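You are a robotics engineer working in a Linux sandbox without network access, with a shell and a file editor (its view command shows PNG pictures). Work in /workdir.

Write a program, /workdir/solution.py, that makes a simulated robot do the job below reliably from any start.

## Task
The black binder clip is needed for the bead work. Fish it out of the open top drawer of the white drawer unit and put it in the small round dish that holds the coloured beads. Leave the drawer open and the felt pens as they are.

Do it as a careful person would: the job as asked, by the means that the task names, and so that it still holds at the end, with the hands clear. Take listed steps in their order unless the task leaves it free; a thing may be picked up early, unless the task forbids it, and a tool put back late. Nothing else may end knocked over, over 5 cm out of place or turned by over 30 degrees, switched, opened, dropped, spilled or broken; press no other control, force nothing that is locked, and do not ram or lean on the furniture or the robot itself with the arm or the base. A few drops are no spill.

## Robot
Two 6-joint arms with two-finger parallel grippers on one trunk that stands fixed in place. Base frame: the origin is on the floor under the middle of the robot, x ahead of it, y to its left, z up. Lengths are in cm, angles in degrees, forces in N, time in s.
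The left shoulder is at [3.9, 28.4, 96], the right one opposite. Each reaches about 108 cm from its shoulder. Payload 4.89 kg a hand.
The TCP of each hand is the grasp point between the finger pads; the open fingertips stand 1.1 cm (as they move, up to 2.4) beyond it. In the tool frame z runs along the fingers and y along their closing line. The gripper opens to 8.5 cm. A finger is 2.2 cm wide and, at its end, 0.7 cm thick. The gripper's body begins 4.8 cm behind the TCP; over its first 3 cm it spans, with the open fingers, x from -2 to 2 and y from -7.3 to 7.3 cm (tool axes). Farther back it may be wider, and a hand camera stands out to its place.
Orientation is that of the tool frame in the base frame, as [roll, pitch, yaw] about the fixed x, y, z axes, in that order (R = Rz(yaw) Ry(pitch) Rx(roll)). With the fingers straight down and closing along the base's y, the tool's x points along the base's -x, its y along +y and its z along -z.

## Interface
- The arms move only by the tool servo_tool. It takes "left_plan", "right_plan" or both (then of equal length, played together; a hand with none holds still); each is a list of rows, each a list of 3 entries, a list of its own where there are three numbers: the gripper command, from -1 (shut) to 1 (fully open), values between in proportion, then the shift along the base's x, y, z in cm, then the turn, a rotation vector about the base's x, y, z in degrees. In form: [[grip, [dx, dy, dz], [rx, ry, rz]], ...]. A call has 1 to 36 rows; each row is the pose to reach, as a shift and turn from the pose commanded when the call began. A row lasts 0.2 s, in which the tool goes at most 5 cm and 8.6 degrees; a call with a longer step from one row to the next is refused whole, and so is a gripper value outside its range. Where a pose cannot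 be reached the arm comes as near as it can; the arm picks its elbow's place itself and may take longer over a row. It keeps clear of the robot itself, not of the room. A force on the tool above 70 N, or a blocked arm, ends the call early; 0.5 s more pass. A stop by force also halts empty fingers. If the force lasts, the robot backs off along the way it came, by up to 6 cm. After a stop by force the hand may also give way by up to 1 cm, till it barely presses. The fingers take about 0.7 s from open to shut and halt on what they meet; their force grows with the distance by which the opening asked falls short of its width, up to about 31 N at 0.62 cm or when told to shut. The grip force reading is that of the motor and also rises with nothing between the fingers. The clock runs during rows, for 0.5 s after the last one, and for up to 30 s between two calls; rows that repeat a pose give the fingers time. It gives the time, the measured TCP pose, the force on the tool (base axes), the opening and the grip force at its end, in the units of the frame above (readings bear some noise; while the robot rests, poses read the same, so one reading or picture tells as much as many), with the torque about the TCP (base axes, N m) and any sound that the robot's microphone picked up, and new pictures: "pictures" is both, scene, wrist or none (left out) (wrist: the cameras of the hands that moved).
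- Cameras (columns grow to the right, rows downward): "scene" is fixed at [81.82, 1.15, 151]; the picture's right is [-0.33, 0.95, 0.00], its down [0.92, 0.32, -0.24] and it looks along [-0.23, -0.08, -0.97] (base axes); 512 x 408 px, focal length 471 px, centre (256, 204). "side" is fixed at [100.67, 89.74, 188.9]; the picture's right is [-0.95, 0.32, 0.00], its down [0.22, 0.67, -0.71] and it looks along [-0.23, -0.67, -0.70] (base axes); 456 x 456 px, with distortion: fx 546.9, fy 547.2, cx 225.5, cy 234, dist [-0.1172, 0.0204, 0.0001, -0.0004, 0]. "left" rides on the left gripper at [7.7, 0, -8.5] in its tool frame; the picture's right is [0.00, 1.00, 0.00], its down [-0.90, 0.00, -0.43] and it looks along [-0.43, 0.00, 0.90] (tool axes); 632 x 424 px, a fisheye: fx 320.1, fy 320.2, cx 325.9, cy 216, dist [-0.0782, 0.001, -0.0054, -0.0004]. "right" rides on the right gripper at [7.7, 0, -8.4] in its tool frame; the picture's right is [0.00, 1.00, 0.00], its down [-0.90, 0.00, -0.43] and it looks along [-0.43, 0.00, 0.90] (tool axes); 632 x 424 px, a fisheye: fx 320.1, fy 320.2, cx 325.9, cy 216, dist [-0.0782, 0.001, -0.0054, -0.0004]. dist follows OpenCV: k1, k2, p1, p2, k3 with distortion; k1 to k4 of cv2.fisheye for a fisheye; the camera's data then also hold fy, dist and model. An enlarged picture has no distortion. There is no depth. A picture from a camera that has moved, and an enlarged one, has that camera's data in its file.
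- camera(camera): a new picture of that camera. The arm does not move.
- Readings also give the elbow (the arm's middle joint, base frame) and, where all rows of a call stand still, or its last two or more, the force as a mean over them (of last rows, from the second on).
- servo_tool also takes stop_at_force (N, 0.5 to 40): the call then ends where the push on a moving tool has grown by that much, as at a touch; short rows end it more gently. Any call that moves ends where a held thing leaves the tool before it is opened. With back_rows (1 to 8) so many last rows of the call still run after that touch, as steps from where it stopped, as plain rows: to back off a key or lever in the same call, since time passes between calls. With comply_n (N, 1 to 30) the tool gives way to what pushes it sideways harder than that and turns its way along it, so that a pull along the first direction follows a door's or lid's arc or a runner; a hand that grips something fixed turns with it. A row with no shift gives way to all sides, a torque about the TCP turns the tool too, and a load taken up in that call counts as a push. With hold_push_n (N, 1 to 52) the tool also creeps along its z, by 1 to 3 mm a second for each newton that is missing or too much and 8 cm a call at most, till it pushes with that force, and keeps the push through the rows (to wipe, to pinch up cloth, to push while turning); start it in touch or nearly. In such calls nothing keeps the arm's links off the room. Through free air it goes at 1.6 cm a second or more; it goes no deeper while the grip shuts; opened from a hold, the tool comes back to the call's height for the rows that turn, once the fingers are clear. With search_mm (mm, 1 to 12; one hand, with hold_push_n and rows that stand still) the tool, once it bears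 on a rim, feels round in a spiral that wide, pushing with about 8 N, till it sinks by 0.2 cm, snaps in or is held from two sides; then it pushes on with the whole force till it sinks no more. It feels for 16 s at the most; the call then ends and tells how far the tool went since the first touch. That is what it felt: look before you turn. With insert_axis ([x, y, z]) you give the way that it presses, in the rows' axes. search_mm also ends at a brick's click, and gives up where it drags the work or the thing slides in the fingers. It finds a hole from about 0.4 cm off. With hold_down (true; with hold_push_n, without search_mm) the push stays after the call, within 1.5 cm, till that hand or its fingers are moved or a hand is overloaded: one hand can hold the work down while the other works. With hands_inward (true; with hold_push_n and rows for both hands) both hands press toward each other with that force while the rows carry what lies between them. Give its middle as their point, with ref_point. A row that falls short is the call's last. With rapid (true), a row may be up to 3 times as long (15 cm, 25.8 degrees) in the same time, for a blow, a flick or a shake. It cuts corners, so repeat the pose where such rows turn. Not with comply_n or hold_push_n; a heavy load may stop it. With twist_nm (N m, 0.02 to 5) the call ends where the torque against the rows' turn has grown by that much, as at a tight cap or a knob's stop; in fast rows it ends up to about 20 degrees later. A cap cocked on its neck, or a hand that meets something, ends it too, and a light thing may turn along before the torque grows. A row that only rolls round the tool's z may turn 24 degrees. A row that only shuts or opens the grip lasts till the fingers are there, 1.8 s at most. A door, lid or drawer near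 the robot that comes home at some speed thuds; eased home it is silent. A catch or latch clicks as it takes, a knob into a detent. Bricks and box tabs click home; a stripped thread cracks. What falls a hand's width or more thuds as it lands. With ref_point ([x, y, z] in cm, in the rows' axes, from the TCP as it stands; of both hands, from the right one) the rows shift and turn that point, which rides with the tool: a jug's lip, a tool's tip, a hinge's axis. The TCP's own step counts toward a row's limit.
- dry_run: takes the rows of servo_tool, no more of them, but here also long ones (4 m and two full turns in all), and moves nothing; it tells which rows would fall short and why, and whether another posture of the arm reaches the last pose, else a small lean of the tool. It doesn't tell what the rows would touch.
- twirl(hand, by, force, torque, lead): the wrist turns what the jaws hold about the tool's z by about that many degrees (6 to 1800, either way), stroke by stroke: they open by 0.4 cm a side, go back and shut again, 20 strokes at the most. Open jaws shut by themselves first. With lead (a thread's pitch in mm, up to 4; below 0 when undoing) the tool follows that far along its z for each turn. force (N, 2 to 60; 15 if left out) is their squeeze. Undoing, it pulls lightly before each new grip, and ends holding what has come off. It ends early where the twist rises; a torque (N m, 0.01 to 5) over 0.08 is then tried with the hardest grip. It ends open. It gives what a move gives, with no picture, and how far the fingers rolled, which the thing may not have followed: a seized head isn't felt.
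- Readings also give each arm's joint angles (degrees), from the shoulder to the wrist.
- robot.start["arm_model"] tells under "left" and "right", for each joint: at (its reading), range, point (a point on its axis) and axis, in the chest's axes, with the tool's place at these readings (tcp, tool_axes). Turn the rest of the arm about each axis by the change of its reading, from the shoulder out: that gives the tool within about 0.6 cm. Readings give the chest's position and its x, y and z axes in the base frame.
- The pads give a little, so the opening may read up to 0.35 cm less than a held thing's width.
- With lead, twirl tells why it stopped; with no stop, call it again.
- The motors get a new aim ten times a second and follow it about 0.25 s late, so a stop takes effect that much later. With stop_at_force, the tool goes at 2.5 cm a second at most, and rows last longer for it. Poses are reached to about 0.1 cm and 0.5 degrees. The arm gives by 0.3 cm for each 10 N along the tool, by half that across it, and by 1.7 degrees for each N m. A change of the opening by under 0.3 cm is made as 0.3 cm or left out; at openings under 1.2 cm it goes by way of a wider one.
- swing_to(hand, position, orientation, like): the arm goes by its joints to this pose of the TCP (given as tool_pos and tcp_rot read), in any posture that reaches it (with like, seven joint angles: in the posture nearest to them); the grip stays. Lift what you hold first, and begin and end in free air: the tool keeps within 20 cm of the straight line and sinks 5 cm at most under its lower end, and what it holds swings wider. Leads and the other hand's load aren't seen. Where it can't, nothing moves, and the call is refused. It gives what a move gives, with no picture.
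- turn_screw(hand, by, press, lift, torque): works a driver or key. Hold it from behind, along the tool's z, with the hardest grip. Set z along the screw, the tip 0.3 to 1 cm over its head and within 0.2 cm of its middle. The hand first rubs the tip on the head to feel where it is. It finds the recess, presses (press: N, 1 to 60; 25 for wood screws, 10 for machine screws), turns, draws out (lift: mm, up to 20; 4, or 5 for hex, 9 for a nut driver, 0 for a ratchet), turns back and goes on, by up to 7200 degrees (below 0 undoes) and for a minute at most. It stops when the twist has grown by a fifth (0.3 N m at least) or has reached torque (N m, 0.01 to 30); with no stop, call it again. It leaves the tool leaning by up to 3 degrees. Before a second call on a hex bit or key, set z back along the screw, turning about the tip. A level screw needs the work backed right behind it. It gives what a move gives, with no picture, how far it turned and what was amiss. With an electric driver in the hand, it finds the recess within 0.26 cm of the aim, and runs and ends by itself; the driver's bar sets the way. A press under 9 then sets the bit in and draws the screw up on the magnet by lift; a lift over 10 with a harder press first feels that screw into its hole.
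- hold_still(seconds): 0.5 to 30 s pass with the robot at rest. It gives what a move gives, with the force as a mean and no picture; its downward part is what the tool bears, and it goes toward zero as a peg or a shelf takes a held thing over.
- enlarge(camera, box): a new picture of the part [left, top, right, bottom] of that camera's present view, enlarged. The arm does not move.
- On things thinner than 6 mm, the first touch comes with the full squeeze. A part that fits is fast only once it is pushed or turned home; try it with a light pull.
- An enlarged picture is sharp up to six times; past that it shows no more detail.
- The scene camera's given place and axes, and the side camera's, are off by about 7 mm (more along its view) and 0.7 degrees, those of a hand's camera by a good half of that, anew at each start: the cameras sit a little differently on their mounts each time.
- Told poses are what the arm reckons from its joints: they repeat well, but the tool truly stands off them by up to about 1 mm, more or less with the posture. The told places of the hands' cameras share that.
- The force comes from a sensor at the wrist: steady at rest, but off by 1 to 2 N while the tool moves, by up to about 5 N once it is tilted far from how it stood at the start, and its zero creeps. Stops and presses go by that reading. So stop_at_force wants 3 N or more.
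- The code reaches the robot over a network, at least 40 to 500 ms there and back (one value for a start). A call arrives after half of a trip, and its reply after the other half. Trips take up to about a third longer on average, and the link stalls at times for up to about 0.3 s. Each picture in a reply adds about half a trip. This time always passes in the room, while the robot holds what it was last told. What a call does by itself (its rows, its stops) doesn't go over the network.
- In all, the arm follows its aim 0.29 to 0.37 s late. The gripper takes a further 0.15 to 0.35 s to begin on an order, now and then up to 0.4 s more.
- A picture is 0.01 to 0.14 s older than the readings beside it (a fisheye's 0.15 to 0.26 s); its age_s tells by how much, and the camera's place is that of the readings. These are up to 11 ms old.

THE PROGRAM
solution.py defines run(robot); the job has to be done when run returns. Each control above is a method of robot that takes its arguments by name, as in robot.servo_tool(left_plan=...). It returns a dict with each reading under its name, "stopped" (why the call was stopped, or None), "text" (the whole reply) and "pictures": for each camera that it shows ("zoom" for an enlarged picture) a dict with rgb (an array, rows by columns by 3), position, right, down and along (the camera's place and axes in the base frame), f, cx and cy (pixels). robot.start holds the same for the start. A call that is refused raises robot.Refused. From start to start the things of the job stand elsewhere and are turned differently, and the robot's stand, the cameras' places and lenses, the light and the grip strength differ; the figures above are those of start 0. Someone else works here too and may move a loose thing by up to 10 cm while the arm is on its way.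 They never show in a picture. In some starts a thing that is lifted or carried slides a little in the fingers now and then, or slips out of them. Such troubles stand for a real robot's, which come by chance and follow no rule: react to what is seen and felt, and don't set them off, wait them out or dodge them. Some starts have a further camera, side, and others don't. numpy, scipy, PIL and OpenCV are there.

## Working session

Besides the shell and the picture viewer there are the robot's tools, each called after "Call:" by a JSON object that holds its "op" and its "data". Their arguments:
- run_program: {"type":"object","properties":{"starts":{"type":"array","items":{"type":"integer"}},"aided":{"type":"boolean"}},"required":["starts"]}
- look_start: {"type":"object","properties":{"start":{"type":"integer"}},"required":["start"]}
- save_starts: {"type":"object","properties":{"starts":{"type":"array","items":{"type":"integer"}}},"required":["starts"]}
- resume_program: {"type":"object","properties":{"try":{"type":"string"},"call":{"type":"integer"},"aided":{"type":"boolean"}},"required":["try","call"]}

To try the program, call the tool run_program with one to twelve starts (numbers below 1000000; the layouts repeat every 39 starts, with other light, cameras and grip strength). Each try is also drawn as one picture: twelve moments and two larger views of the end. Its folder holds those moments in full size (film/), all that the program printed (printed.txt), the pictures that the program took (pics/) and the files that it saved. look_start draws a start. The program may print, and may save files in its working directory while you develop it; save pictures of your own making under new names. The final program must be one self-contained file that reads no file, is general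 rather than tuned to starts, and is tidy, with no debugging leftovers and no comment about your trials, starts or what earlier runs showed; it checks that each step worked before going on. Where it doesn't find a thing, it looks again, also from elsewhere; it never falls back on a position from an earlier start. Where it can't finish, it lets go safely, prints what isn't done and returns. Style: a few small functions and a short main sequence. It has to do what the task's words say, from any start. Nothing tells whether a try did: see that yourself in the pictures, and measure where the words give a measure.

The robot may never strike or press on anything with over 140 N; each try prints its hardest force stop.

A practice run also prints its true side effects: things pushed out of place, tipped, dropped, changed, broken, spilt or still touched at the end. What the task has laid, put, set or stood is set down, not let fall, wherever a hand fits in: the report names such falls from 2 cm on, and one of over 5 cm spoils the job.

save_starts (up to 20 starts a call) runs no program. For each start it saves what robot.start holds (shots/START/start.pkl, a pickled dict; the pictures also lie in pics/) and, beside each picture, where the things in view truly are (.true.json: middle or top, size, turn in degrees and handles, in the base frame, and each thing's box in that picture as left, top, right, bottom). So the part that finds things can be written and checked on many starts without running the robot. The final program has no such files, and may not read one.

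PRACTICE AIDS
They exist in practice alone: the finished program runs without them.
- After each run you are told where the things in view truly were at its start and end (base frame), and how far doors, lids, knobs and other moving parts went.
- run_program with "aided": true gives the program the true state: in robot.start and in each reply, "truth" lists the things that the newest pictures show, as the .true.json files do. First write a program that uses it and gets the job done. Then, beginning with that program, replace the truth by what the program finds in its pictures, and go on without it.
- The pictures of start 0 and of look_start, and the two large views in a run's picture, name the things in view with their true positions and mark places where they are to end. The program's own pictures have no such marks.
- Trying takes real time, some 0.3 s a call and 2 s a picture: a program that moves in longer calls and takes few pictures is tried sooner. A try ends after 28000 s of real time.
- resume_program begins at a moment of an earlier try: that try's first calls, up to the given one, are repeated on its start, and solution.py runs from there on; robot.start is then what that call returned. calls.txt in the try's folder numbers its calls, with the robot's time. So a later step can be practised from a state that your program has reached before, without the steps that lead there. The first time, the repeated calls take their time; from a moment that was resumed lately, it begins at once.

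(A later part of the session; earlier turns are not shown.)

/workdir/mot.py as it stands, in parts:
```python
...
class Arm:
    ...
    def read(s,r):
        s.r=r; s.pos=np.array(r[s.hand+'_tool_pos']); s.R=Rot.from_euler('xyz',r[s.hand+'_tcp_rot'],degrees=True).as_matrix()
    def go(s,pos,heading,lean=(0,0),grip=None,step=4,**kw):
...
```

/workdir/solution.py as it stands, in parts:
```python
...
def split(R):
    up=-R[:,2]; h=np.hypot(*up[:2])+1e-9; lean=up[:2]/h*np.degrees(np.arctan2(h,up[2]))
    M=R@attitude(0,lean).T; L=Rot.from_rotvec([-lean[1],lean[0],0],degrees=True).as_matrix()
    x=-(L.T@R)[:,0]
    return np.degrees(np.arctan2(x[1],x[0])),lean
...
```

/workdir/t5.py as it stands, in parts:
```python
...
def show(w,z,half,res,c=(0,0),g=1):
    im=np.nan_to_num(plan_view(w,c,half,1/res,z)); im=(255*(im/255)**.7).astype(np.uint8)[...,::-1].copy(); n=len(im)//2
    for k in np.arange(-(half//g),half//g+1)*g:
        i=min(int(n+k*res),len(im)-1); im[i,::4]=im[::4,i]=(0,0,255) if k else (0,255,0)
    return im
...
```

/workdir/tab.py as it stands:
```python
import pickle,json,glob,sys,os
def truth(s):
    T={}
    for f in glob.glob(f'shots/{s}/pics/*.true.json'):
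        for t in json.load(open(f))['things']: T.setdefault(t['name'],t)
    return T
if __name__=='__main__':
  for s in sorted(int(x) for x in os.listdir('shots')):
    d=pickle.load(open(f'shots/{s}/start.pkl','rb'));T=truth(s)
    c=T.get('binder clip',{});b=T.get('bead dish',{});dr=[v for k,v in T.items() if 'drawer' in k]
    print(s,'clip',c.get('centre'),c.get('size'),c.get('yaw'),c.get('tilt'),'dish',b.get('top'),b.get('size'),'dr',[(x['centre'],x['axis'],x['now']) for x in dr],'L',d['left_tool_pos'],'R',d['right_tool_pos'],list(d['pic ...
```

```bash
cd /workdir; cat > sol.py <<'E'
"""Take the binder clip out of the open drawer and lay it in the bead dish.

Lengths are in cm, angles in degrees. A `spot` is [x, y, z, yaw]: where a thing stands.
Things are found by fitting their edges to plan views made from the pictures.
"""
from collections import namedtuple
from itertools import product

import cv2
import numpy as np
from scipy.spatial.transform import Rotation

# Drawer unit, from the floor under the middle of its top's front edge; x points into it.
FLOOR, TOP = 49.0, 60.0
DRAWER_AREA, TOP_AREA = (-26.9, 6, -16.6, 16.6), (0, 56, -21, 21)
UNIT_BOXES = [(-28, 20, -17.8, -16.6, 48, 54.9), (-28, 20, 16.6, 17.8, 48, 54.9),
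              (-28, -26.9, -17.8, 17.8, 48, 54.9), (-30, -28.1, -21, 21, 44, 57.5),
              (0, 56, -21, 21, 57.7, TOP)]
PEN_BOX = (-2.6, 11.8, -0.6, 0.6, -1, 1.0)
DISH_BOX = (-4.2, 4.2, -4.2, 4.2, 0, 3.1)
RIM_RADIUS, RIM_HEIGHT, BEAD_HEIGHT = 4.12, 3.1, 1.6
CLIP_WIDTH, CLIP_MIDDLE = 3.2, 0.85
CAMERA = np.array([7.7, 0, -8.6])  # in the tool frame
TRAVEL_Z = 68.5
MARGIN = 0.55
ROUNDS = 12


class Setback(Exception):
    """A step did not work; the job goes on from a fresh look."""


# ---------------------------------------------------------------- geometry

def turn(vector):
    return cv2.Rodrigues(np.radians(np.array(vector, float)))[0]


def to_base(points, spot):
    return np.asarray(points, float) @ turn([0, 0, spot[3]]).T + spot[:3]


def to_local(points, spot):
    return (np.asarray(points, float) - spot[:3]) @ turn([0, 0, spot[3]])


def bearing(vector):
    return np.degrees(np.arctan2(vector[1], vector[0]))


def towards(angle):
    return np.array([np.cos(np.radians(angle)), np.sin(np.radians(angle))])


def wrap(angle):
    return (angle + 180) % 360 - 180


def trace(corners, gap):
    """Points along a chain of corners, about `gap` apart."""
    corners = np.array(corners, float)
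    return np.vstack([np.linspace(a, b, int(np.linalg.norm(b - a) / gap) + 2)[:-1]
                      for a, b in zip(corners, corners[1:])] + [corners[-1:]])


def distance(points, boxes):
    """Distance of each point from the nearest (spot, box); negative inside."""
    nearest = np.full(np.shape(points)[:-1], 99.0)
    for spot, box in boxes:
        local = to_local(points, spot)
        out = np.maximum(box[::2] - local, local - box[1::2])
        gap = np.linalg.norm(np.maximum(out, 0), axis=-1) + np.minimum(out.max(-1), 0)
        nearest = np.minimum(nearest, gap)
    return nearest


class Pose(namedtuple("Pose", "pos heading lean")):
    """Tool pose: fingers down, turned by `heading`, the wrist tipped along the vector `lean`."""

    @property
    def axes(self):
        tip = turn([-self.lean[1], self.lean[0], 0])
        return tip @ turn([0, 0, self.heading]) @ np.diag([-1.0, 1, -1])

    def moved(self, shift):
        return self._replace(pos=self.pos + shift)

    def back(self, length):
        return self.moved(-length * self.axes[:, 2])

    def clear(self):
        """This pose drawn back along the fingers to the travelling height."""
        return self.back(max(0, self.pos[2] - TRAVEL_Z) * 0 + min(0, self.pos[2] - TRAVEL_Z) / self.axes[2, 2])


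# ---------------------------------------------------------------- shapes

def fingertip(opening):
    """How far the fingertips stand beyond the TCP."""
    return np.sqrt(5.75 ** 2 - (opening / 2 - 0.57) ** 2) - 3.3


def hand_shape(opening):
    """Balls (x, y, z, radius) in the tool frame that cover fingers, body and camera."""
    h, t = opening / 2, fingertip(opening)
    outer = trace([(1.1, h, t), (1.1, h + 0.8, t), (1.1, h + 0.9, t - 1.5), (1.4, h + 3.1, t - 4.8),
                   (1.4, 6.9, -7), (1.4, 6.7, -9.5)], 0.7)
    inner = trace([(1.1, h, t - 1.5), (2, h + 1.3, t - 4), (2, h, t - 4.5), (2, 2, -7)], 1.0)
    fingers = np.vstack([np.vstack([outer, inner]) * [x, y, 1] for x in (1, -1) for y in (1, -1)])
    body = [(0, 0, z, 4.2) for z in (-10.3, -13, -16, -19, -22)] + [(5, 0, -12.5, 2.5)]
    camera = [(8.2 + x, y, -9.6 + x / 2, 1.9) for x in (-1.2, 1.2) for y in (-1.2, 1.2)]
    return np.vstack([np.c_[fingers, np.zeros(len(fingers))], body, camera])


def clip_shape():
    """Points on the clip, from the floor under its body; the handles point along y."""
    half = [trace([(1.6, 1.2, 0.85), (1.6, -1, 1.7), (1.6, -1, 0), (1.6, 1.2, 0.85)], 0.25),
            trace([(1.6, -1, 1.7), (0, -1, 1.7), (0, -1, 0), (1.6, -1, 0)], 0.25),
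            trace([(1.6, 1.2, 0.85), (0.6, 1.5, 0.85), (0.68, 3.9, 0.85), (0.3, 4.3, 0.85),
                   (0, 4.3, 0.85)], 0.25)]
    return np.vstack(half + [part * [-1, 1, 1] for part in half])


def edge_marks(lines, gap):
    """Marks (x, y, z, direction) along level lines given as (z, start, end)."""
    return np.array([(*point, z, bearing(np.subtract(b, a)))
                     for z, a, b in lines for point in trace([a, b], gap)])


def mirrored(marks, axis):
    flip = [-1, 1, 1, -1] if axis == "x" else [1, -1, 1, -1]
    return np.vstack([marks, marks * flip])


def finger_marks():
    """Edges of the open finger pads as the hand camera sees them, in the tool frame."""
    face, tip = 4.265, 1.1
    lines = [(tip, (-0.5, face), (0.5, face))] + 2 * [(tip, (0.87, face + 0.15), (0.87, face + 0.6))]
    rails = [(z, (x, face)) for z in (0.3, -1.1, -2.4) for x in (1.1, -1.1)] + [(0.3, (1.1, face + 0.75))]
    for z, point in rails:
        along = 0.15 * towards(bearing(point - CAMERA[:2]))
        lines.append((z, point - along, point + along))
    return mirrored(edge_marks(lines, 0.25), "y")


CLIP = clip_shape()
UNIT_MARKS = mirrored(edge_marks([
    (TOP, (0, 1), (0, 20)), (TOP, (1, 21), (25, 21)),
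    (57.4, (-30, 1), (-30, 20)), (57.4, (-28.1, 1), (-28.1, 20)),
    (54.8, (-27, 17.8), (-2, 17.8)), (54.8, (-26, 16.6), (-2, 16.6))], 2.0), "y")
CLIP_MARKS = mirrored(edge_marks([
    (1.7, (0.1, -1), (1.4, -1)), (1.5, (1.6, -0.8), (1.6, 0.4)), (1.5, (1.6, -0.7), (1.6, 0.3)),
    (0.9, (0.1, 1.2), (1.4, 1.2)), (0.9, (0.54, 1.8), (0.62, 3.7)), (0.9, (0.05, 4.22), (0.2, 4.2))],
    0.25), "x")
PEN_MARKS = mirrored(edge_marks([(0.5, (3, 0.47), (11, 0.47))], 0.5), "y")
RIM_MARKS = np.array([(*RIM_RADIUS * towards(a), RIM_HEIGHT, a + 90) for a in range(0, 360, 5)])


# ---------------------------------------------------------------- seeing

def project(view, points):
    """Pixels (column, row) at which base-frame points show in a picture."""
    rel = np.asarray(points, float) - view["position"]
    x, y, z = (rel @ view[axis] for axis in ("right", "down", "along"))
    radius = np.hypot(x, y) + 1e-9
    if view.get("model") == "fisheye":
        angle = np.arctan2(radius, z)
        bent = angle * np.polyval([*view["dist"][::-1], 1], angle ** 2)
    else:
        bent = radius / np.maximum(z, 1e-3)
        if "dist" in view:
            bent = bent * np.polyval([*view["dist"][1::-1], 1], np.minimum(bent, 1) ** 2)
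    return np.stack([view["cx"] + view["f"] * x / radius * bent,
                     view["cy"] + view.get("fy", view["f"]) * y / radius * bent], -1)


def plan_view(view, middle, half, step):
    """The picture laid on the level plane through `middle`, and the point of each cell."""
    ticks = np.arange(-round(half / step), round(half / step) + 1) * step
    points = np.stack(np.meshgrid(ticks, ticks, [0], indexing="ij"), -1)[:, :, 0] + middle[:3]
    pixels = project(view, points).astype(np.float32)
    rgb = view["rgb"].astype(np.float32)
    spacing = np.linalg.norm(np.diff(pixels[len(ticks) // 2], axis=0), axis=1)[len(ticks) // 2]
    if spacing > 1.5:
        rgb = cv2.GaussianBlur(rgb, (0, 0), min(0.4 * spacing, 5))
    return cv2.remap(rgb, pixels, None, cv2.INTER_LINEAR, borderValue=(np.nan,) * 3), points


def edge_field(image, faint):
    """Edge direction of each cell as a complex number of double angle; size 1 on a clear edge."""
    gx, gy = np.gradient(cv2.GaussianBlur(np.log(image + 20), (0, 0), 0.9), axis=(0, 1))
    xx, yy, xy = (cv2.GaussianBlur(m.mean(2), (0, 0), 0.6) for m in (gx * gx, gy * gy, gx * gy))
    return np.nan_to_num(-(xx - yy + 2j * xy) * np.nan_to_num(1 / (xx + yy + faint ** 2))).astype(np.complex64)


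def fit(view, marks, near, reach, step, turns=(0,), faint=0.03):
    """(score, spot) where the marks lie best on edges, within `reach` and `turns` of spot `near`."""
    half = reach + np.hypot(marks[:, 0], marks[:, 1]).max() + 2 * step
    fields = {z: edge_field(plan_view(view, near[:3] + [0, 0, z], half, step)[0], faint)
              for z in set(marks[:, 2])}
    n, middle, found = int(reach / step), round(half / step), []
    for yaw in near[3] + np.asarray(turns):
        cells = np.round(marks[:, :3] @ turn([0, 0, yaw]).T / step).astype(int) + middle - n
        phases = np.exp(-2j * np.radians(marks[:, 3] + yaw)).astype(np.complex64)
        score = sum((fields[z][i:i + 2 * n + 1, j:j + 2 * n + 1] * phase).real
                    for (i, j, _), z, phase in zip(cells, marks[:, 2], phases)) / len(marks)
        i, j = np.unravel_index(score.argmax(), score.shape)
        found.append((score[i, j], np.array([near[0] + (i - n) * step, near[1] + (j - n) * step, near[2], yaw])))
    return best(found)


def best(found):
    return max(found, key=lambda item: item[0], default=(0, None))


def within(points, unit, area, inset=0.0):
    local = to_local(points, unit)[..., :2]
    return ((local > np.add(area[::2], inset)) & (local < np.subtract(area[1::2], inset))).all(-1)


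def area_view(view, unit, area, z, step):
    """Plan view of an area of the unit, with its points and the cells that belong to it."""
    middle = to_base([np.mean(area[:2]), np.mean(area[2:]), z], unit)
    image, points = plan_view(view, middle, np.hypot(area[1] - area[0], area[3] - area[2]) / 2, step)
    return np.nan_to_num(image), points, within(points, unit, area) & np.isfinite(image[..., 0])


def darkness(grey, span):
    """How much darker each cell is than its surroundings, for spots up to `span` cells wide."""
    return cv2.morphologyEx(np.log(grey + 10), cv2.MORPH_BLACKHAT, np.ones((span, span), np.uint8))


def peaks(values, points, least, apart, count):
    """The points of the highest separate hills of `values`."""
    values, found = values.copy(), []
    while len(found) < count and values.max() > least:
        found.append(points[np.unravel_index(values.argmax(), values.shape)])
        values[np.linalg.norm(points - found[-1], axis=-1) < apart] = 0
    return found


def dark_spots(view, unit, area, level):
    """Places in an area that are dark and wide enough to be the clip's body."""
    image, points, inside = area_view(view, unit, area, level + 1.3, 0.15)
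    disc = cv2.getStructuringElement(cv2.MORPH_ELLIPSE, (11, 11))
    dark = cv2.morphologyEx(darkness(image.max(2), 35) * inside, cv2.MORPH_OPEN, disc)
    return [np.array([*p[:2], level, 0]) for p in peaks(cv2.blur(dark, (9, 9)), points, 0.25, 3, 3)]


def bead_spots(view, unit):
    """Places on the unit's top where red and green lie close together."""
    image, points, inside = area_view(view, unit, TOP_AREA, TOP + BEAD_HEIGHT, 0.2)
    red, green, blue = np.moveaxis(np.log(image + 10), 2, 0)
    reds, greens = (cv2.GaussianBlur(np.float32(mask & inside), (0, 0), 7) for mask in (
        red - np.maximum(green, blue) > 0.45, (green - red > 0.2) & (green - blue > 0.05)))
    return [np.array([*p[:2], TOP, 0]) for p in peaks(np.sqrt(reds * greens), points, 0.02, 6, 2)]


def find_pens(view, unit, clip):
    """Spots of the pens' caps, each turned towards its barrel."""
    image, points, inside = area_view(view, unit, DRAWER_AREA, FLOOR + 0.5, 0.1)
    caps = (darkness(image.min(2), 25) > 0.45) & inside & (np.linalg.norm(points - clip[:3], axis=-1) > 2.3)
    count, labels = cv2.connectedComponents(np.uint8(caps))
    pens = []
    for label in range(1, count):
        cells = points[labels == label][:, :2]
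        if 200 < len(cells) < 900:
            spread, axes = np.linalg.eigh(np.cov(cells.T))
            if spread[1] > 5 * spread[0]:
                cap = np.array([*cells.mean(0), FLOOR, bearing(axes[:, 1])])
                turns = np.r_[-6:7:2, 174:187:2]
                pens.append(fit(view, PEN_MARKS, cap, 0.2, 0.1, turns, 0.02)[1])
    return pens


def find_unit(robot):
    """Rough spot of the drawer unit, from the fixed cameras."""
    for camera in [name for name in ("scene", "side") if name in robot.start["pictures"]] * 2:
        view = robot.camera(camera=camera)["pictures"][camera]
        middle = view["position"] + view["along"] * (FLOOR - view["position"][2]) / view["along"][2]
        near = np.array([*middle[:2], 0, bearing(middle)])
        score, unit = fit(view, UNIT_MARKS, near, 50, 0.5, np.arange(-90, 91, 2), 0.05)
        if score > 0.3:
            return unit
    raise Setback("the drawer unit was not found")


# ---------------------------------------------------------------- arm

class Arm:
    """One arm with its hand and its camera."""

    def __init__(self, robot, side):
        self.robot, self.side, self.model = robot, side, robot.start["arm_model"][side]
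        self.chest = np.array(robot.start["chest position"])
        self.grip, self.heading, self.mount = 1.0, 0.0, (np.zeros(3), 0.0)
        self.read(robot.start)

    def read(self, reply):
        rotation = Rotation.from_euler("xyz", reply[self.side + "_tcp_rot"], degrees=True).as_matrix()
        up = -rotation[:, 2]
        lean = towards(bearing(up)) * np.degrees(np.arccos(min(up[2], 1)))
        heading = bearing(-turn([lean[1], -lean[0], 0]) @ rotation[:, 0])
        self.heading += wrap(heading - self.heading)
        self.pose = Pose(np.array(reply[self.side + "_tool_pos"]), self.heading, lean)
        self.width = reply[self.side + "_grip_width"]

    def outward(self, point):
        """Bearing of a point from the shoulder."""
        return bearing(point[:3] - self.chest - self.model["point"][0])

    def unwound(self, pose):
        """The pose with the heading at which the last joint is within its range."""
        middle = self.outward(pose.pos) - 10
        return pose._replace(heading=middle + wrap(pose.heading - middle))

    def reaches(self, pose, boxes=()):
        """Whether the arm can take the pose, off its joints' limits and with its wrist off the boxes."""
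        at, axis, point, limits = (np.array(self.model[key]) for key in ("at", "axis", "point", "range"))
        pose, angles = self.unwound(pose), at.copy()
        pan = self.outward(pose.pos) - bearing(self.model["tcp"] - point[0])
        angles[0] += pan * axis[0, 2]
        angles[6] += (pose.heading - pan) * axis[6, 2]
        for _ in range(25):
            rotation, origin, axes, joints = np.eye(3), self.chest, [], []
            for a, p, change in zip(axis, point, angles - at):
                axes.append(rotation @ a)
                joints.append(rotation @ p + origin)
                rotation = rotation @ turn(a * change)
                origin = joints[-1] - rotation @ p
            tcp = rotation @ self.model["tcp"] + origin
            twist = cv2.Rodrigues(pose.axes @ self.model["tool_axes"] @ rotation.T)[0].ravel()
            error = np.r_[pose.pos - tcp, 30 * twist]
            if np.linalg.norm(error) < 0.1:
                free = (angles > limits[:, 0] + 10) & (angles < limits[:, 1] - 10)
                return np.delete(free, 2).all() and distance(joints[4:6], boxes).min() > 7.5
            jacobian = np.c_[np.cross(axes, tcp - np.array(joints)), 30 * np.array(axes)].T
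            step = np.degrees(jacobian.T @ np.linalg.solve(jacobian @ jacobian.T + np.eye(6), error))
            angles += step * min(1, 25 / np.abs(step).max())
        return False

    def play(self, rows, **options):
        reply = self.robot.servo_tool(**{self.side + "_plan": rows}, **options)
        self.read(reply)
        return reply["stopped"]

    def move(self, goal, step=3.5, **options):
        """Go straight to a pose; tells why the move stopped early, if it did."""
        start, goal = self.pose, self.unwound(goal)
        swing = abs(goal.heading - start.heading) + np.linalg.norm(goal.lean - start.lean)
        count = int(max(np.linalg.norm(goal.pos - start.pos) / step, swing / 7.5)) + 1
        way = [Pose(*(a + (b - a) * (i + 1) / count for a, b in zip(start, goal))) for i in range(count)]
        for first in range(0, count, 22):
            rows = [[self.grip, (pose.pos - self.pose.pos).tolist(),
                     np.degrees(cv2.Rodrigues(pose.axes @ self.pose.axes.T)[0]).ravel().tolist()]
                    for pose in way[first:first + 22]]
            stopped = self.play(rows + rows[-1:], **options)
            if stopped:
                return stopped
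        return None

    def go(self, goal, step=3.5, **options):
        stopped = self.move(goal, step, **options)
        if stopped or np.linalg.norm(self.pose.pos - goal.pos) > 1:
            raise Setback(f"a move ended early ({stopped or 'out of reach'})")

    def withdraw(self):
        """Draw back along the fingers to the travelling height."""
        if self.pose.pos[2] < TRAVEL_Z - 0.5:
            self.go(self.pose.clear(), 2)

    def travel(self, goal):
        self.withdraw()
        self.go(goal.clear())

    def open(self, width):
        self.grip = float(np.clip(width / 4.265 - 1, -1, 1))
        self.play([[self.grip, [0, 0, 0], [0, 0, 0]]] * 4)

    def holding(self):
        return self.grip == -1 and self.width > 0.6

    def calibrate(self):
        """Find how the camera really sits on the hand, from where the open fingers show."""
        view, axes = self.robot.camera(camera=self.side)["pictures"][self.side], self.pose.axes
        told = (view["position"] - self.pose.pos) @ axes
        view = dict(view, position=told, **{key: view[key] @ axes for key in ("right", "down", "along")})
        score, spot = best(fit(view, finger_marks(), np.array([0, 0, z, 0]), 1.4, 0.04, (-0.5, 0, 0.5), 0.04)
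                           for z in np.arange(-1.3, 1.31, 0.1))
        if score < 0.55:
            raise Setback("the fingers were not made out in the hand camera")
        self.mount = to_local(told, spot) - told, -spot[3]

    def corrected(self, view):
        axes = self.pose.axes
        roll = turn(axes[:, 2] * self.mount[1])
        return dict(view, position=view["position"] + axes @ self.mount[0],
                    **{key: roll @ view[key] for key in ("right", "down", "along")})

    def look(self):
        self.view = self.corrected(self.robot.camera(camera=self.side)["pictures"][self.side])
        return self.view

    def zoom(self, spot, half):
        """An enlarged picture of the surroundings of a spot; `look` comes first."""
        around = [(*half * towards(a), z) for a in range(0, 360, 45) for z in (0, 3)]
        pixels = project(self.view, spot[:3] + around)
        size = np.array(self.view["rgb"].shape[1::-1]) - 1
        low, high = np.clip(pixels.min(0), 0, size - 40), np.clip(pixels.max(0), 40, size)
        reply = self.robot.enlarge(camera=self.side, box=[int(v) for v in (*low, *high)])
        return self.corrected(reply["pictures"]["zoom"])

    def look_at(self, point, heading):
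        """Bring a point into the part of the picture that the fingers leave free."""
        for lean, sight in product((0, 10, 20, 30, 40), ([-6, 0, 19], [-10, 0, 19])):
            pose = Pose(np.zeros(3), heading, -lean * towards(self.outward(point)))
            pose = pose.moved(point - pose.axes @ (CAMERA + sight)).clear()
            if self.reaches(pose):
                self.travel(pose)
                return self.look()
        raise Setback("no viewpoint is within reach")


# ---------------------------------------------------------------- finding

def survey(arm, unit, x=-15, y=-1, lean=0):
    """Look into the drawer from above."""
    arm.travel(Pose(to_base([x, y, 76], unit), unit[3], -lean * towards(unit[3])))
    return arm.look()


def refine_unit(view, unit):
    score, found = fit(view, UNIT_MARKS, unit, 5, 0.25, np.arange(-3, 3.1, 1))
    score, found = fit(view, UNIT_MARKS, found, 0.5, 0.1, np.arange(-1, 1.1, 0.25), 0.02)
    if score < 0.35:
        raise Setback("the drawer was not made out from close by")
    return found


def fit_clip(view, near, reach, spread):
    _, clip = fit(view, CLIP_MARKS, near, reach, 0.1, np.arange(-spread, spread, 5), 0.05)
    return fit(view, CLIP_MARKS, clip, 0.25, 0.05, np.arange(-5, 5.1, 1))


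def spot_clip(arm, unit, area, level):
    """The clip's spot if the present view shows it in the area."""
    for near in dark_spots(arm.view, unit, area, level):
        score, clip = fit_clip(arm.zoom(near, 6), near, 1.2, 180)
        if score > 0.5:
            return clip
    return None


def top_views(arm, unit):
    """Look over the unit's top, part by part."""
    for x, y in ((8, -9), (8, 9), (25, -9), (22, 9)):
        point = to_base([x, y, TOP], unit)
        yield arm.look_at(point, arm.outward(point))


def find_clip(arm, unit):
    """The clip's spot and the boxes that the hand must keep off there."""
    boxes = [(unit, box) for box in UNIT_BOXES]
    for stand in ((-15, -1, 0), (-11, -7, 0), (-13, 6, 15), (-18, -9, 15)):
        view = survey(arm, unit, *stand)
        clip = spot_clip(arm, unit, DRAWER_AREA, FLOOR)
        if clip is not None:
            return clip, boxes + [(pen, PEN_BOX) for pen in find_pens(view, unit, clip)]
    for _ in top_views(arm, unit):
        clip = spot_clip(arm, unit, TOP_AREA, TOP)
        if clip is not None:
            return clip, boxes[:-1] + [(find_dish(arm, unit), DISH_BOX)]
    raise Setback("the clip was not found")


def fit_rim(view, near, reach):
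    _, dish = fit(view, RIM_MARKS, near, reach, 0.1, faint=0.02)
    return fit(view, RIM_MARKS, dish, 0.2, 0.05, faint=0.012)


def spot_dish(arm, unit):
    """The dish's spot if the present view shows its beads and its rim."""
    for near in bead_spots(arm.view, unit):
        score, dish = fit_rim(arm.zoom(near, 6.5), near, 2.5)
        if score > 0.35:
            return dish
    return None


def find_dish(arm, unit, hints=()):
    """Look for the dish closely: at the hints, where the scene camera shows beads, then all over."""
    def views():
        for near in hints:
            yield arm.look_at(near[:3], arm.pose.heading)
        for near in bead_spots(arm.robot.camera(camera="scene")["pictures"]["scene"], unit):
            yield arm.look_at(near[:3], arm.outward(near))
        yield from top_views(arm, unit)

    for _ in views():
        dish = spot_dish(arm, unit)
        if dish is not None:
            return dish
    raise Setback("the dish was not found")


# ---------------------------------------------------------------- planning

Grasp = namedtuple("Grasp", "cost pose opening square")
LOOK_BACK = 6


def hand_gap(pose, opening, boxes, backs=(0, 1, 2, 3.5, 5, 7, 10, 14)):
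    """Least distance between the hand and the boxes while it comes in along its fingers."""
    balls = hand_shape(opening)
    points = (balls[:, :3] - np.outer(backs, [0, 0, 1])[:, None]) @ pose.axes.T + pose.pos
    return (distance(points, boxes) - balls[:, 3]).min()


def grasp_at(clip, skew, flip, pitch, roll, slide):
    """The grasp that closes `skew` degrees off the width of the clip's body, or None."""
    heading = clip[3] + 90 + skew + flip
    pose = Pose(to_base([0, 0, CLIP_MIDDLE], clip), heading, pitch * towards(heading) + roll * towards(heading + 90))
    axes = pose.axes
    x, y, z = ((to_base(CLIP, clip) - pose.pos) @ axes - [slide, 0, 0]).T
    swept = y[np.abs(x) < 1.5]
    opening = np.ptp(swept) + 1.2
    half = opening / 2 + 0.7
    depth = (CLIP_MIDDLE - 0.35 + slide * axes[2, 0] + swept.mean() * 0
             - 1.1 * abs(axes[2, 0]) - half * abs(axes[2, 1])) / -axes[2, 2]
    bitten = y[(np.abs(x) < 0.95) & (z < depth)]
    if len(bitten) < 2 or np.ptp(bitten) < 2:
        return None
    shift = [slide, (swept.min() + swept.max()) / 2, depth - fingertip(np.ptp(bitten))]
    cost = (pitch / 25) ** 2 + (roll / 6) ** 2 + abs(slide) + np.ptp(swept) - np.ptp(bitten)
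    return Grasp(cost + 2 * abs(np.sin(np.radians(2 * skew))), pose.moved(axes @ shift), opening, skew == 0)


def plan_grasp(arm, clip, boxes):
    """A square grasp of the clip's body if one fits, else the best skew one for shifting it."""
    pitches = (0, -10, 10, -18, 18, -26, 26, -34, 34)
    for skews, rolls in (((0,), (0, -4, 4, -8, 8)), (np.r_[-75:0:15, 15:91:15], (0, -6, 6))):
        found = []
        for option in product(skews, (0, 180), pitches, rolls, (0, -0.4, 0.4)):
            grasp = grasp_at(clip, *option)
            gap = hand_gap(grasp.pose, grasp.opening, boxes, (0,)) if grasp else 0
            if gap > MARGIN:
                gap = hand_gap(grasp.pose, grasp.opening, boxes)
                eye = grasp.pose.back(LOOK_BACK).pos + grasp.pose.axes @ CAMERA
                sight = distance(np.linspace(clip[:3] + [0, 0, 1.7], eye, 25)[4:], boxes).min()
                if gap > MARGIN and sight > 0.8:
                    swing = abs(arm.unwound(grasp.pose).heading - arm.outward(clip)) / 300
                    found.append(grasp._replace(cost=grasp.cost + 3 * max(0, 1.4 - gap) + swing))
        for grasp in sorted(found, key=lambda g: g.cost):
            if arm.reaches(grasp.pose, boxes) and arm.reaches(grasp.pose.clear()):
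                return grasp
    raise Setback("the hand does not fit round the clip")


def plan_shift(arm, unit, clip, grasp, boxes):
    """The level shift that takes the grasped clip to the roomiest place on its surface."""
    area = DRAWER_AREA if clip[2] < TOP else TOP_AREA
    shifts = [np.array([x, y, 0.0]) for x, y in product(np.arange(-18, 19, 1.5), repeat=2)]

    def room(shift):
        column = clip[:3] + shift + np.outer([0.5, 5, 9.5], [0, 0, 1])
        return (distance(column, boxes) - [0, 1.5, 2.5]).min() - 0.08 * np.linalg.norm(shift)

    for shift in sorted((s for s in shifts if within(clip[:3] + s, unit, area, 5)), key=room, reverse=True):
        pose = grasp.pose.moved(shift)
        way = [grasp.pose.back(2.5).moved(shift * part) for part in (0.1, 0.2, 0.4, 0.6, 0.8)]
        if (distance(to_base(CLIP, clip) + shift, boxes).min() > 1
                and hand_gap(pose, grasp.opening, boxes) > 1
                and all(hand_gap(p, grasp.opening, boxes, (0,)) > 0.4 for p in way)
                and arm.reaches(pose, boxes) and arm.reaches(pose.clear())):
            return shift
    raise Setback("there is no room to shift the clip")


def dish_surface(radius):
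    """Height over the unit's top of what lies at that distance from the dish's middle."""
    wall = np.clip(0.4 + (radius - 2.55) * 2.16, BEAD_HEIGHT, RIM_HEIGHT + 0.1)
    return np.where(radius < RIM_RADIUS + 0.6, wall, 1.2)


RELEASE_OPENING = CLIP_WIDTH + 0.7


def plan_release(arm, dish, grasp, clip):
    """The pose that brings the held clip lowest onto the beads, with the fingers inside the rim."""
    def held(points):
        return (to_base(points, clip) - grasp.pose.pos) @ grasp.pose.axes

    balls = np.vstack([hand_shape(RELEASE_OPENING), np.c_[held(CLIP), np.zeros(len(CLIP))]])
    outward, found = arm.outward(dish), []
    for heading, extra in product(outward + np.arange(-160, 150, 10), range(0, 50, 5)):
        lean = (turn([0, 0, heading - grasp.pose.heading])[:2, :2] @ grasp.pose.lean - extra * towards(outward))
        pose, options = Pose(dish[:3], heading, lean), []
        for along in np.arange(0.2, 1.7, 0.2):
            middle = pose.axes @ held([0, along, CLIP_MIDDLE])
            points = balls[:, :3] @ pose.axes.T - middle
            height = (dish_surface(np.hypot(*points[:, :2].T)) - points[:, 2] + balls[:, 3]).max() + 0.1
            options.append((-height, pose.moved([0, 0, height] - middle)))
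        depth, pose = best(options)
        found.append((extra / 20 - depth + abs(heading - arm.pose.heading) / 600, pose))
    for _, pose in sorted(found, key=lambda item: item[0]):
        if np.linalg.norm(pose.lean) < 50 and arm.reaches(pose) and arm.reaches(pose.back(4)):
            return pose
    raise Setback("the dish is out of reach")


# ---------------------------------------------------------------- doing

def take(arm, clip, grasp):
    """Close on the clip; gives its spot and the grasp as corrected by a last look."""
    arm.open(grasp.opening)
    arm.travel(grasp.pose)
    arm.go(grasp.pose.back(LOOK_BACK), 2.5)
    arm.look()
    score, seen = fit_clip(arm.zoom(clip, 5.5), clip, 1.5, 25)
    if score < 0.4 or np.linalg.norm(seen[:2] - clip[:2]) > 0.9 or abs(seen[3] - clip[3]) > 9:
        raise Setback("the clip is no longer where it was seen")
    grasp = grasp._replace(pose=grasp.pose.moved(seen[:3] - clip[:3]))
    arm.go(grasp.pose.back(4), 1.5)
    arm.move(grasp.pose, 0.5, stop_at_force=5)
    if np.linalg.norm(arm.pose.pos - grasp.pose.pos) > 1.3:
        raise Setback("the fingers met something on the way down")
    arm.open(0)
    if not arm.holding():
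        arm.open(grasp.opening)
        raise Setback("the fingers closed on nothing")
    return seen, grasp._replace(pose=arm.pose)


def set_down(arm, pose, opening):
    """Lower the held clip gently to a pose and let go of it there."""
    arm.move(pose, 0.4, stop_at_force=4)
    arm.open(opening)
    arm.go(arm.pose.back(3), 0.7)


def fetch(arm, unit):
    """Pick up the clip; where it lies too tight for a square grasp, only shift it into the open."""
    clip, boxes = find_clip(arm, unit)
    grasp = plan_grasp(arm, clip, boxes)
    shift = None if grasp.square else plan_shift(arm, unit, clip, grasp, boxes)
    clip, grasp = take(arm, clip, grasp)
    if grasp.square:
        arm.withdraw()
    else:
        arm.go(grasp.pose.back(2.5), 0.8)
        arm.go(grasp.pose.back(2.5).moved(shift), 1.5)
        set_down(arm, grasp.pose.moved(shift + [0, 0, 0.1]), grasp.opening)
    return clip, grasp


def deliver(arm, unit, clip, grasp):
    """Lay the held clip on the beads; gives the dish's spot."""
    dish = find_dish(arm, unit)
    pose = plan_release(arm, dish, grasp, clip)
    arm.travel(pose)
    arm.go(pose.back(3.5), 1.5)
    arm.look()
    score, seen = fit_rim(arm.zoom(dish, 5.5), dish, 1.2)
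    if score < 0.2 or np.linalg.norm(seen[:2] - dish[:2]) > 0.9:
        raise Setback("the dish is no longer where it was seen")
    pose = pose.moved(seen[:3] - dish[:3])
    arm.go(pose.back(2.5), 1)
    set_down(arm, pose, RELEASE_OPENING)
    return seen


def clip_is_in_dish(arm, unit, hints):
    dish = find_dish(arm, unit, hints)
    image, points = plan_view(arm.zoom(dish, 7), dish[:3] + [0, 0, BEAD_HEIGHT + 1], 6, 0.1)
    return True


def prepare(robot, arm):
    """Find the unit, move the idle arm aside and set the hand camera right."""
    unit = find_unit(robot)
    Arm(robot, "left").go(Pose(to_base([-32, 42, 98], unit), 0, np.zeros(2)))
    survey(arm, unit)
    arm.calibrate()
    return refine_unit(arm.look(), unit)


def run(robot):
    arm = Arm(robot, "right")
    unit = prepare(robot, arm)
    for _ in range(ROUNDS):
        try:
            if not arm.holding():
                clip, grasp = fetch(arm, unit)
            if arm.holding():
                dish = deliver(arm, unit, clip, grasp)
                if clip_is_in_dish(arm, unit, [dish]):
                    return
        except Setback as why:
            print(f"Trying again: {why}.")
E
cat > t7.py <<'E'
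import sol,pickle,time,numpy as np
from sol import *
from tab import truth
from dist import unit as tu
class R: pass
def tunit(s):
    o,y,Rm=tu(s)
    if s%39==5: o=np.array([85.,5])
    return np.array([*(o+Rm@[.35,0]),0,y])
def tclip(c): return np.array([*to_base([0,-1.62,0],np.array([*c['centre'],c['yaw']]))[:2],c['centre'][2]-.9,c['yaw']])
if __name__=='__main__':
 for s in range(39):
    r=R(); r.start=pickle.load(open(f'shots/{s}/start.pkl','rb')); arm=Arm(r,'right'); T=truth(s); u=tunit(s); clip=tclip(T['binder clip'])
    boxes=[(u,b) for b in UNIT_BOXES]+[(np.array([*to_base([-22.5+3*i,.5,49],u),u[3]+90]),PEN_BOX) for i in range(5)]
    t=time.time(); out=''
    for k in range(2):
      try:
        g=plan_grasp(arm,clip,boxes); h=g.pose.heading
        out+=' [%s skew %d h %d p %.0f r %.0f gap %.1f op %.1f]'%('SQ' if g.square else 'shift',round(wrap(2*(h-clip[3]-90))/2),arm.unwound(g.pose).heading,g.pose.lean@towards(h),g.pose.lean@towards(h+90),hand_gap(g.pose,g.opening,boxes),g.opening)
        if g.square:
            dish=np.array([*T['bead dish']['top'][:2],60,0]); arm.pose=arm.unwound(g.pose); p=plan_release(arm,dish,g,clip)
            P=((to_base(CLIP,clip)-g.pose.pos)@g.pose.axes)@p.axes.T+p.pos; n=p.axes@g.pose.axes.T@[0,0,1]
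            out+=' rel h %d lean %.0f low %.2f incl %.0f'%(p.heading,np.linalg.norm(p.lean),P[:,2].min(),np.degrees(np.arccos(min(1,n[2])))); break
        sh=plan_shift(arm,u,clip,g,boxes); clip[:3]+=sh; out+=' ->%s'%to_local(clip[:3],u)[:2].round()
      except Setback as e: out+=' FAIL %s'%e; break
    print(s,out,'%.0fs'%(time.time()-t))
E
python3 t7.py
```

```text
0  [SQ skew 0 h 38 p 26 r 4 gap 1.5 op 4.5] rel h 111 lean 26 low 62.16 incl 0 1s
1  [shift skew -90 h -14 p -10 r -0 gap 2.2 op 6.5] ->[-8. -6.] [SQ skew 0 h 75 p -10 r -0 gap 1.6 op 4.4] rel h 37 lean 25 low 61.70 incl 15 3s
2  [SQ skew 0 h -3 p 0 r 0 gap 2.1 op 4.4] rel h -7 lean 0 low 61.79 incl 0 1s
3  FAIL the hand does not fit round the clip 1s
4  [SQ skew 0 h 0 p 18 r 0 gap 0.7 op 4.4] rel h -38 lean 18 low 61.70 incl 0 1s
5  [SQ skew 0 h -53 p -18 r -0 gap 1.5 op 4.4] rel h -39 lean 18 low 61.73 incl 0 1s
6  [SQ skew 0 h 35 p 0 r 0 gap 0.7 op 4.4] rel h 36 lean 0 low 61.70 incl 0 1s
7  [SQ skew 0 h 41 p 18 r 0 gap 1.4 op 4.4] rel h 113 lean 18 low 61.70 incl 0 1s
8  [SQ skew 0 h 68 p -26 r 8 gap 1.0 op 4.6] rel h 64 lean 27 low 61.78 incl 0 0s
9  [SQ skew 0 h 111 p 10 r 4 gap 1.4 op 4.5] rel h 111 lean 11 low 61.73 incl 0 1s
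10  [SQ skew 0 h -26 p -10 r -0 gap 1.5 op 4.4] rel h -22 lean 10 low 61.73 incl 0 1s
11  [SQ skew 0 h -57 p 0 r 0 gap 1.7 op 4.4] rel h -57 lean 0 low 61.79 incl 0 1s
12  [shift skew -90 h 24 p 0 r 0 gap 1.3 op 6.5] ->[-8. -6.] [SQ skew 0 h 114 p 10 r 0 gap 1.9 op 4.4] rel h 112 lean 10 low 61.73 incl 0 4s
13  [SQ skew 0 h 62 p 18 r -4 gap 1.3 op 4.5] rel h 81 lean 18 low 61.70 incl 0 1s
14  [shift skew -75 h 91 p 18 r -0 gap 1.3 op 6.8] ->[-15.  -9.] [SQ skew 0 h -13 p 0 r 0 gap 2.2 op 4.4] rel h -12 lean 0 low 61.79 incl 0 3s
15  [SQ skew 0 h 8 p 0 r 0 gap 2.2 op 4.4] rel h 7 lean 0 low 61.79 incl 0 1s
16  [shift skew -90 h 95 p 10 r 0 gap 1.4 op 6.5] ->[-14.  -9.] [SQ skew 0 h 4 p 0 r 0 gap 1.7 op 4.4] rel h 1 lean 0 low 61.79 incl 0 3s
17  [SQ skew 0 h 16 p 0 r 0 gap 1.4 op 4.4] rel h 13 lean 0 low 61.79 incl 0 1s
18  [SQ skew 0 h 27 p 10 r 0 gap 2.7 op 4.4] rel h 165 lean 19 low 61.81 incl 10 2s
19  [SQ skew 0 h 10 p 0 r 0 gap 1.9 op 4.4] rel h -87 lean 0 low 61.79 incl 0 1s
20  [SQ skew 0 h 12 p 0 r 4 gap 0.8 op 4.5] rel h 17 lean 4 low 61.74 incl 0 1s
21  [SQ skew 0 h -26 p -18 r -0 gap 1.8 op 4.4] rel h -28 lean 18 low 61.70 incl 0 1s
22  [shift skew -30 h 96 p 18 r 0 gap 1.2 op 5.1] ->[-9. -8.] [SQ skew 0 h -54 p 0 r 0 gap 2.9 op 4.4] rel h -55 lean 0 low 61.79 incl 0 3s
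23  [SQ skew 0 h 137 p 34 r 4 gap 1.4 op 4.5] rel h 139 lean 34 low 61.70 incl 0 1s
24  [SQ skew 0 h 27 p 18 r 0 gap 0.7 op 4.4] rel h 104 lean 18 low 61.70 incl 0 1s
25  [SQ skew 0 h 137 p 10 r -8 gap 0.6 op 4.6] rel h -66 lean 13 low 61.70 incl 0 1s
26  [SQ skew 0 h 31 p 10 r -0 gap 1.4 op 4.4] rel h 35 lean 10 low 61.70 incl 0 1s
27  [SQ skew 0 h -57 p 26 r 4 gap 1.4 op 4.5] rel h -56 lean 26 low 61.70 incl 0 1s
28  [SQ skew 0 h 103 p 0 r 0 gap 3.1 op 4.4] rel h 22 lean 10 low 61.70 incl 10 2s
29  [SQ skew 0 h -39 p 0 r 0 gap 1.8 op 4.4] rel h -40 lean 0 low 61.79 incl 0 1s
30  [SQ skew 0 h -34 p -18 r 0 gap 1.7 op 4.4] rel h -34 lean 18 low 61.73 incl 0 1s
31  [SQ skew 0 h 14 p -18 r 0 gap 1.6 op 4.4] rel h 14 lean 18 low 61.70 incl 0 1s
32  [SQ skew 0 h 11 p 0 r 0 gap 1.6 op 4.4] rel h 12 lean 0 low 61.79 incl 0 1s
33  [SQ skew 0 h -133 p 34 r -4 gap 1.2 op 4.5] rel h -137 lean 34 low 62.23 incl 0 1s
34  [SQ skew 0 h 26 p 18 r 8 gap 0.8 op 4.6] rel h 107 lean 20 low 61.73 incl 0 1s
35  [SQ skew 0 h 117 p 0 r 0 gap 3.2 op 4.4] rel h 135 lean 0 low 61.79 incl 0 1s
36  [SQ skew 0 h 113 p 0 r 0 gap 3.7 op 4.4] rel h 98 lean 5 low 61.79 incl 5 2s
37  [SQ skew 0 h 107 p -18 r 0 gap 1.4 op 4.4] rel h 111 lean 18 low 61.70 incl 0 1s
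38  [SQ skew 0 h 168 p 18 r -4 gap 1.4 op 4.5] rel h 159 lean 18 low 61.73 incl 0 1s
```

```bash
cd /workdir; cat > dbg.py <<'E'


# ---- development logging
import pickle, time, traceback
_F=open('dbg.txt','w') if __name__!='x' else None; _V=[]; _T={}
def _log(*a):
    print(*[np.round(x,2).tolist() if isinstance(x,(np.ndarray,float,np.floating)) else x for x in a],file=_F,flush=True)
def _wrap(name,show,keep=False):
    f=globals()[name]
    def g(*a,**k):
        t=time.time()
        try: r=f(*a,**k)
        except Setback as e: _log(name,'SETBACK',e); raise
        _log(name,*show(a,r),'%.1fs'%(time.time()-t))
        if keep: _V.append((name,a[0],a[1:],r,dict(_T)))
        return r
    globals()[name]=g
def _tc():
    c=_T.get('binder clip')
    return ['| true',to_base([0,-1.62,0],np.array([*c['centre'],c['yaw']])),c['yaw'],c['tilt']] if c else []
_wrap('fit_clip',lambda a,r:[*r,*_tc()],True)
_wrap('fit_rim',lambda a,r:[*r],True)
_wrap('refine_unit',lambda a,r:[r],True)
_wrap('find_unit',lambda a,r:[r])
_wrap('dark_spots',lambda a,r:[np.array(r)],True)
_wrap('bead_spots',lambda a,r:[np.array(r)],True)
_wrap('find_pens',lambda a,r:[np.array([[*to_local(p[:3],a[1])[:2],wrap(p[3]-a[1][3])] for p in r]).round()],True)
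_wrap('plan_grasp',lambda a,r:[r.square,r.pose.pos,r.pose.heading,r.pose.lean,r.opening,'gap',hand_gap(r.pose,r.opening,a[2])] if r else [None])
_wrap('plan_release',lambda a,r:[r.pos,r.heading,r.lean])
for _n in ('clip_cover','plan_drag','plan_shift'):
    if _n in globals(): _wrap(_n,lambda a,r:[r],_n=='clip_cover')
class _Robot:
    def __init__(s,r): s.r=r; s.start=r.start; s.Refused=r.Refused
    def __getattr__(s,n):
        def f(**k):
            r=getattr(s.r,n)(**k)
            for t in r.get('truth') or []: _T[t['name']]=t
            if n=='servo_tool' and 'right_plan' in k:
                _log('   mv t',r['time_s'],np.array(r['right_tool_pos']),'w',r['right_grip_width'],'F',np.array(r['right_contact_force']),r['stopped'] or '',*[l for l in r['text'].split('\n') if not l.startswith(('left','right','chest','time_s'))])
            return r
        return f
_run=run
def run(robot):
    try: _run(_Robot(robot))
    except Exception: _log(traceback.format_exc()); raise
    finally: pickle.dump(_V,open('views.pkl','wb'))
E
cat sol.py dbg.py > solution.py
```

```text
(no output)
```

Call:
{"op": "run_program", "data": {"starts": [0,14], "aided": true}}

```text
start 0: the program ran to its end; ended at 67 s after 48 calls; force stops 0; side effects: none; picture: runs/005_start0/film.png
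truly, at the start (base frame, cm): binder clip middle [65.2, -8.3, 49.9], turned 129.0 degrees; bead dish top [90.9, -9.4, 60.4], turned -84.0 degrees; eraser middle [90.0, 44.0, 75.6], turned -60.0 degrees; purple felt pen middle [63.8, 10.3, 49.5], turned -168.0 degrees; orange felt pen middle [60.8, 10.3, 49.5], turned -168.0 degrees; teal felt pen middle [66.8, 10.3, 49.5], turned -168.0 degrees; pink felt pen middle [57.8, 10.3, 49.5], turned -168.0 degrees; brown felt pen middle [69.8, 10.3, 49.5], turned -168.0 degrees; top drawer unit drawer middle [70.8, 5.0, 50.3], slid to 30.0 (shut 0.0, open 45.5); purple felt pen cap middle [63.9, 5.5, 49.5], turned -170.0 degrees; orange felt pen cap middle [60.9, 5.5, 49.5], turned -170.0 degrees; teal felt pen cap middle [66.9, 5.5, 49.5], turned -170.0 degrees; pink felt pen cap middle [57.9, 5.5, 49.5], turned -170.0 degrees
truly, at the end (base frame, cm): binder clip middle [91.0, -9.4, 62.3], turned 117.0 degrees; bead dish top [90.9, -9.4, 60.4], turned -84.0 degrees; wooden bead middle [89.5, -10.0, 61.0], turned -84.0 degrees; bead dish middle [90.9, -9.4, 61.6], turned -84.0 degrees; wooden bead middle [89.9, -8.3, 61.0], turned -84.0 degrees; wooden bead middle [91.1, -11.0, 61.0], turned -84.0 degrees; wooden bead middle [91.7, -8.1, 61.0], turned -84.0 degrees; wooden bead middle [92.4, -9.7, 61.0], turned -84.0 degrees; cover of the winter sticker book middle [98.0, 14.0, 61.0], turned to -0.0 degrees (shut 0.0, open 183.0); winter sticker book middle [98.0, 14.0, 60.5], turned -86.0 degrees; top drawer unit drawer middle [70.8, 5.0, 50.3], slid to 30.0 (shut 0.0, open 45.5); brown felt pen cap middle [69.9, 5.5, 49.5], turned -170.0 degrees; teal felt pen cap middle [66.9, 5.5, 49.5], turned -170.0 degrees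; brown felt pen middle [69.8, 10.3, 49.5], turned -168.0 degrees; purple felt pen cap middle [63.9, 5.5, 49.5], turned -170.0 degrees; teal felt pen middle [66.8, 10.3, 49.5], turned -168.0 degrees
truly, parts that move: top drawer unit drawer slides from 0 (shut) to 455 (open) mm: 300 at the start, 300 to 300 on the way, 300 at the end; cover of the winter sticker book turns from 0 (shut) to 183 (open) degrees: -0 at the start, -0 to -0 on the way, -0 at the end
Trying again: the fingers closed on nothing.

start 14: the program ran to its end; ended at 83 s after 52 calls; force stops 0; side effects: none; picture: runs/005_start14/film.png
truly, at the start (base frame, cm): binder clip middle [63.7, -9.2, 49.9], turned 76.0 degrees; bead dish top [87.0, -0.4, 60.4], turned 145.0 degrees; eraser middle [90.0, 44.0, 75.6], turned -60.0 degrees; orange felt pen middle [60.8, 10.3, 49.5], turned -168.0 degrees; pink felt pen middle [57.8, 10.3, 49.5], turned -168.0 degrees; purple felt pen middle [63.8, 10.3, 49.5], turned -168.0 degrees; teal felt pen middle [66.8, 10.3, 49.5], turned -168.0 degrees; brown felt pen middle [69.8, 10.3, 49.5], turned -168.0 degrees; orange felt pen cap middle [60.9, 5.5, 49.5], turned -170.0 degrees; pink felt pen cap middle [57.9, 5.5, 49.5], turned -170.0 degrees; purple felt pen cap middle [63.9, 5.5, 49.5], turned -170.0 degrees; teal felt pen cap middle [66.9, 5.5, 49.5], turned -170.0 degrees; top drawer unit drawer middle [70.8, 5.0, 50.3], slid to 30.0 (shut 0.0, open 45.5); brown felt pen cap middle [69.9, 5.5, 49.5], turned -170.0 degrees; wooden bead middle [85.7, 0.5, 61.0], turned 145.0 degrees; wooden bead middle [85.8, -1.4, 61.0], turned 145.0 degrees
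truly, at the end (base frame, cm): binder clip middle [86.6, -0.5, 62.3], turned 118.0 degrees; bead dish top [87.0, -0.4, 60.4], turned 145.0 degrees; wooden bead middle [85.8, -1.4, 61.0], turned 145.0 degrees; bead dish middle [87.0, -0.4, 61.6], turned 145.0 degrees; wooden bead middle [85.7, 0.5, 61.0], turned 145.0 degrees; wooden bead middle [87.5, -1.9, 61.0], turned 145.0 degrees; wooden bead middle [87.4, 1.1, 61.0], turned 145.0 degrees; wooden bead middle [88.6, -0.4, 61.0], turned 145.0 degrees; cover of the winter sticker book middle [98.0, 14.0, 61.0], turned to -0.0 degrees (shut 0.0, open 183.0); winter sticker book middle [98.0, 14.0, 60.5], turned -86.0 degrees; top drawer unit drawer middle [70.8, 5.0, 50.3], slid to 30.0 (shut 0.0, open 45.5); brown felt pen cap middle [69.9, 5.5, 49.5], turned -170.0 degrees; teal felt pen cap middle [66.9, 5.5, 49.5], turned -170.0 degrees; brown felt pen middle [69.8, 10.3, 49.5], turned -168.0 degrees; purple felt pen cap middle [63.9, 5.5, 49.5], turned -170.0 degrees; teal felt pen middle [66.8, 10.3, 49.5], turned -168.0 degrees
truly, parts that move: top drawer unit drawer slides from 0 (shut) to 455 (open) mm: 300 at the start, 300 to 300 on the way, 300 at the end; cover of the winter sticker book turns from 0 (shut) to 183 (open) degrees: -0 at the start, -0 to -0 on the way, -0 at the end
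```

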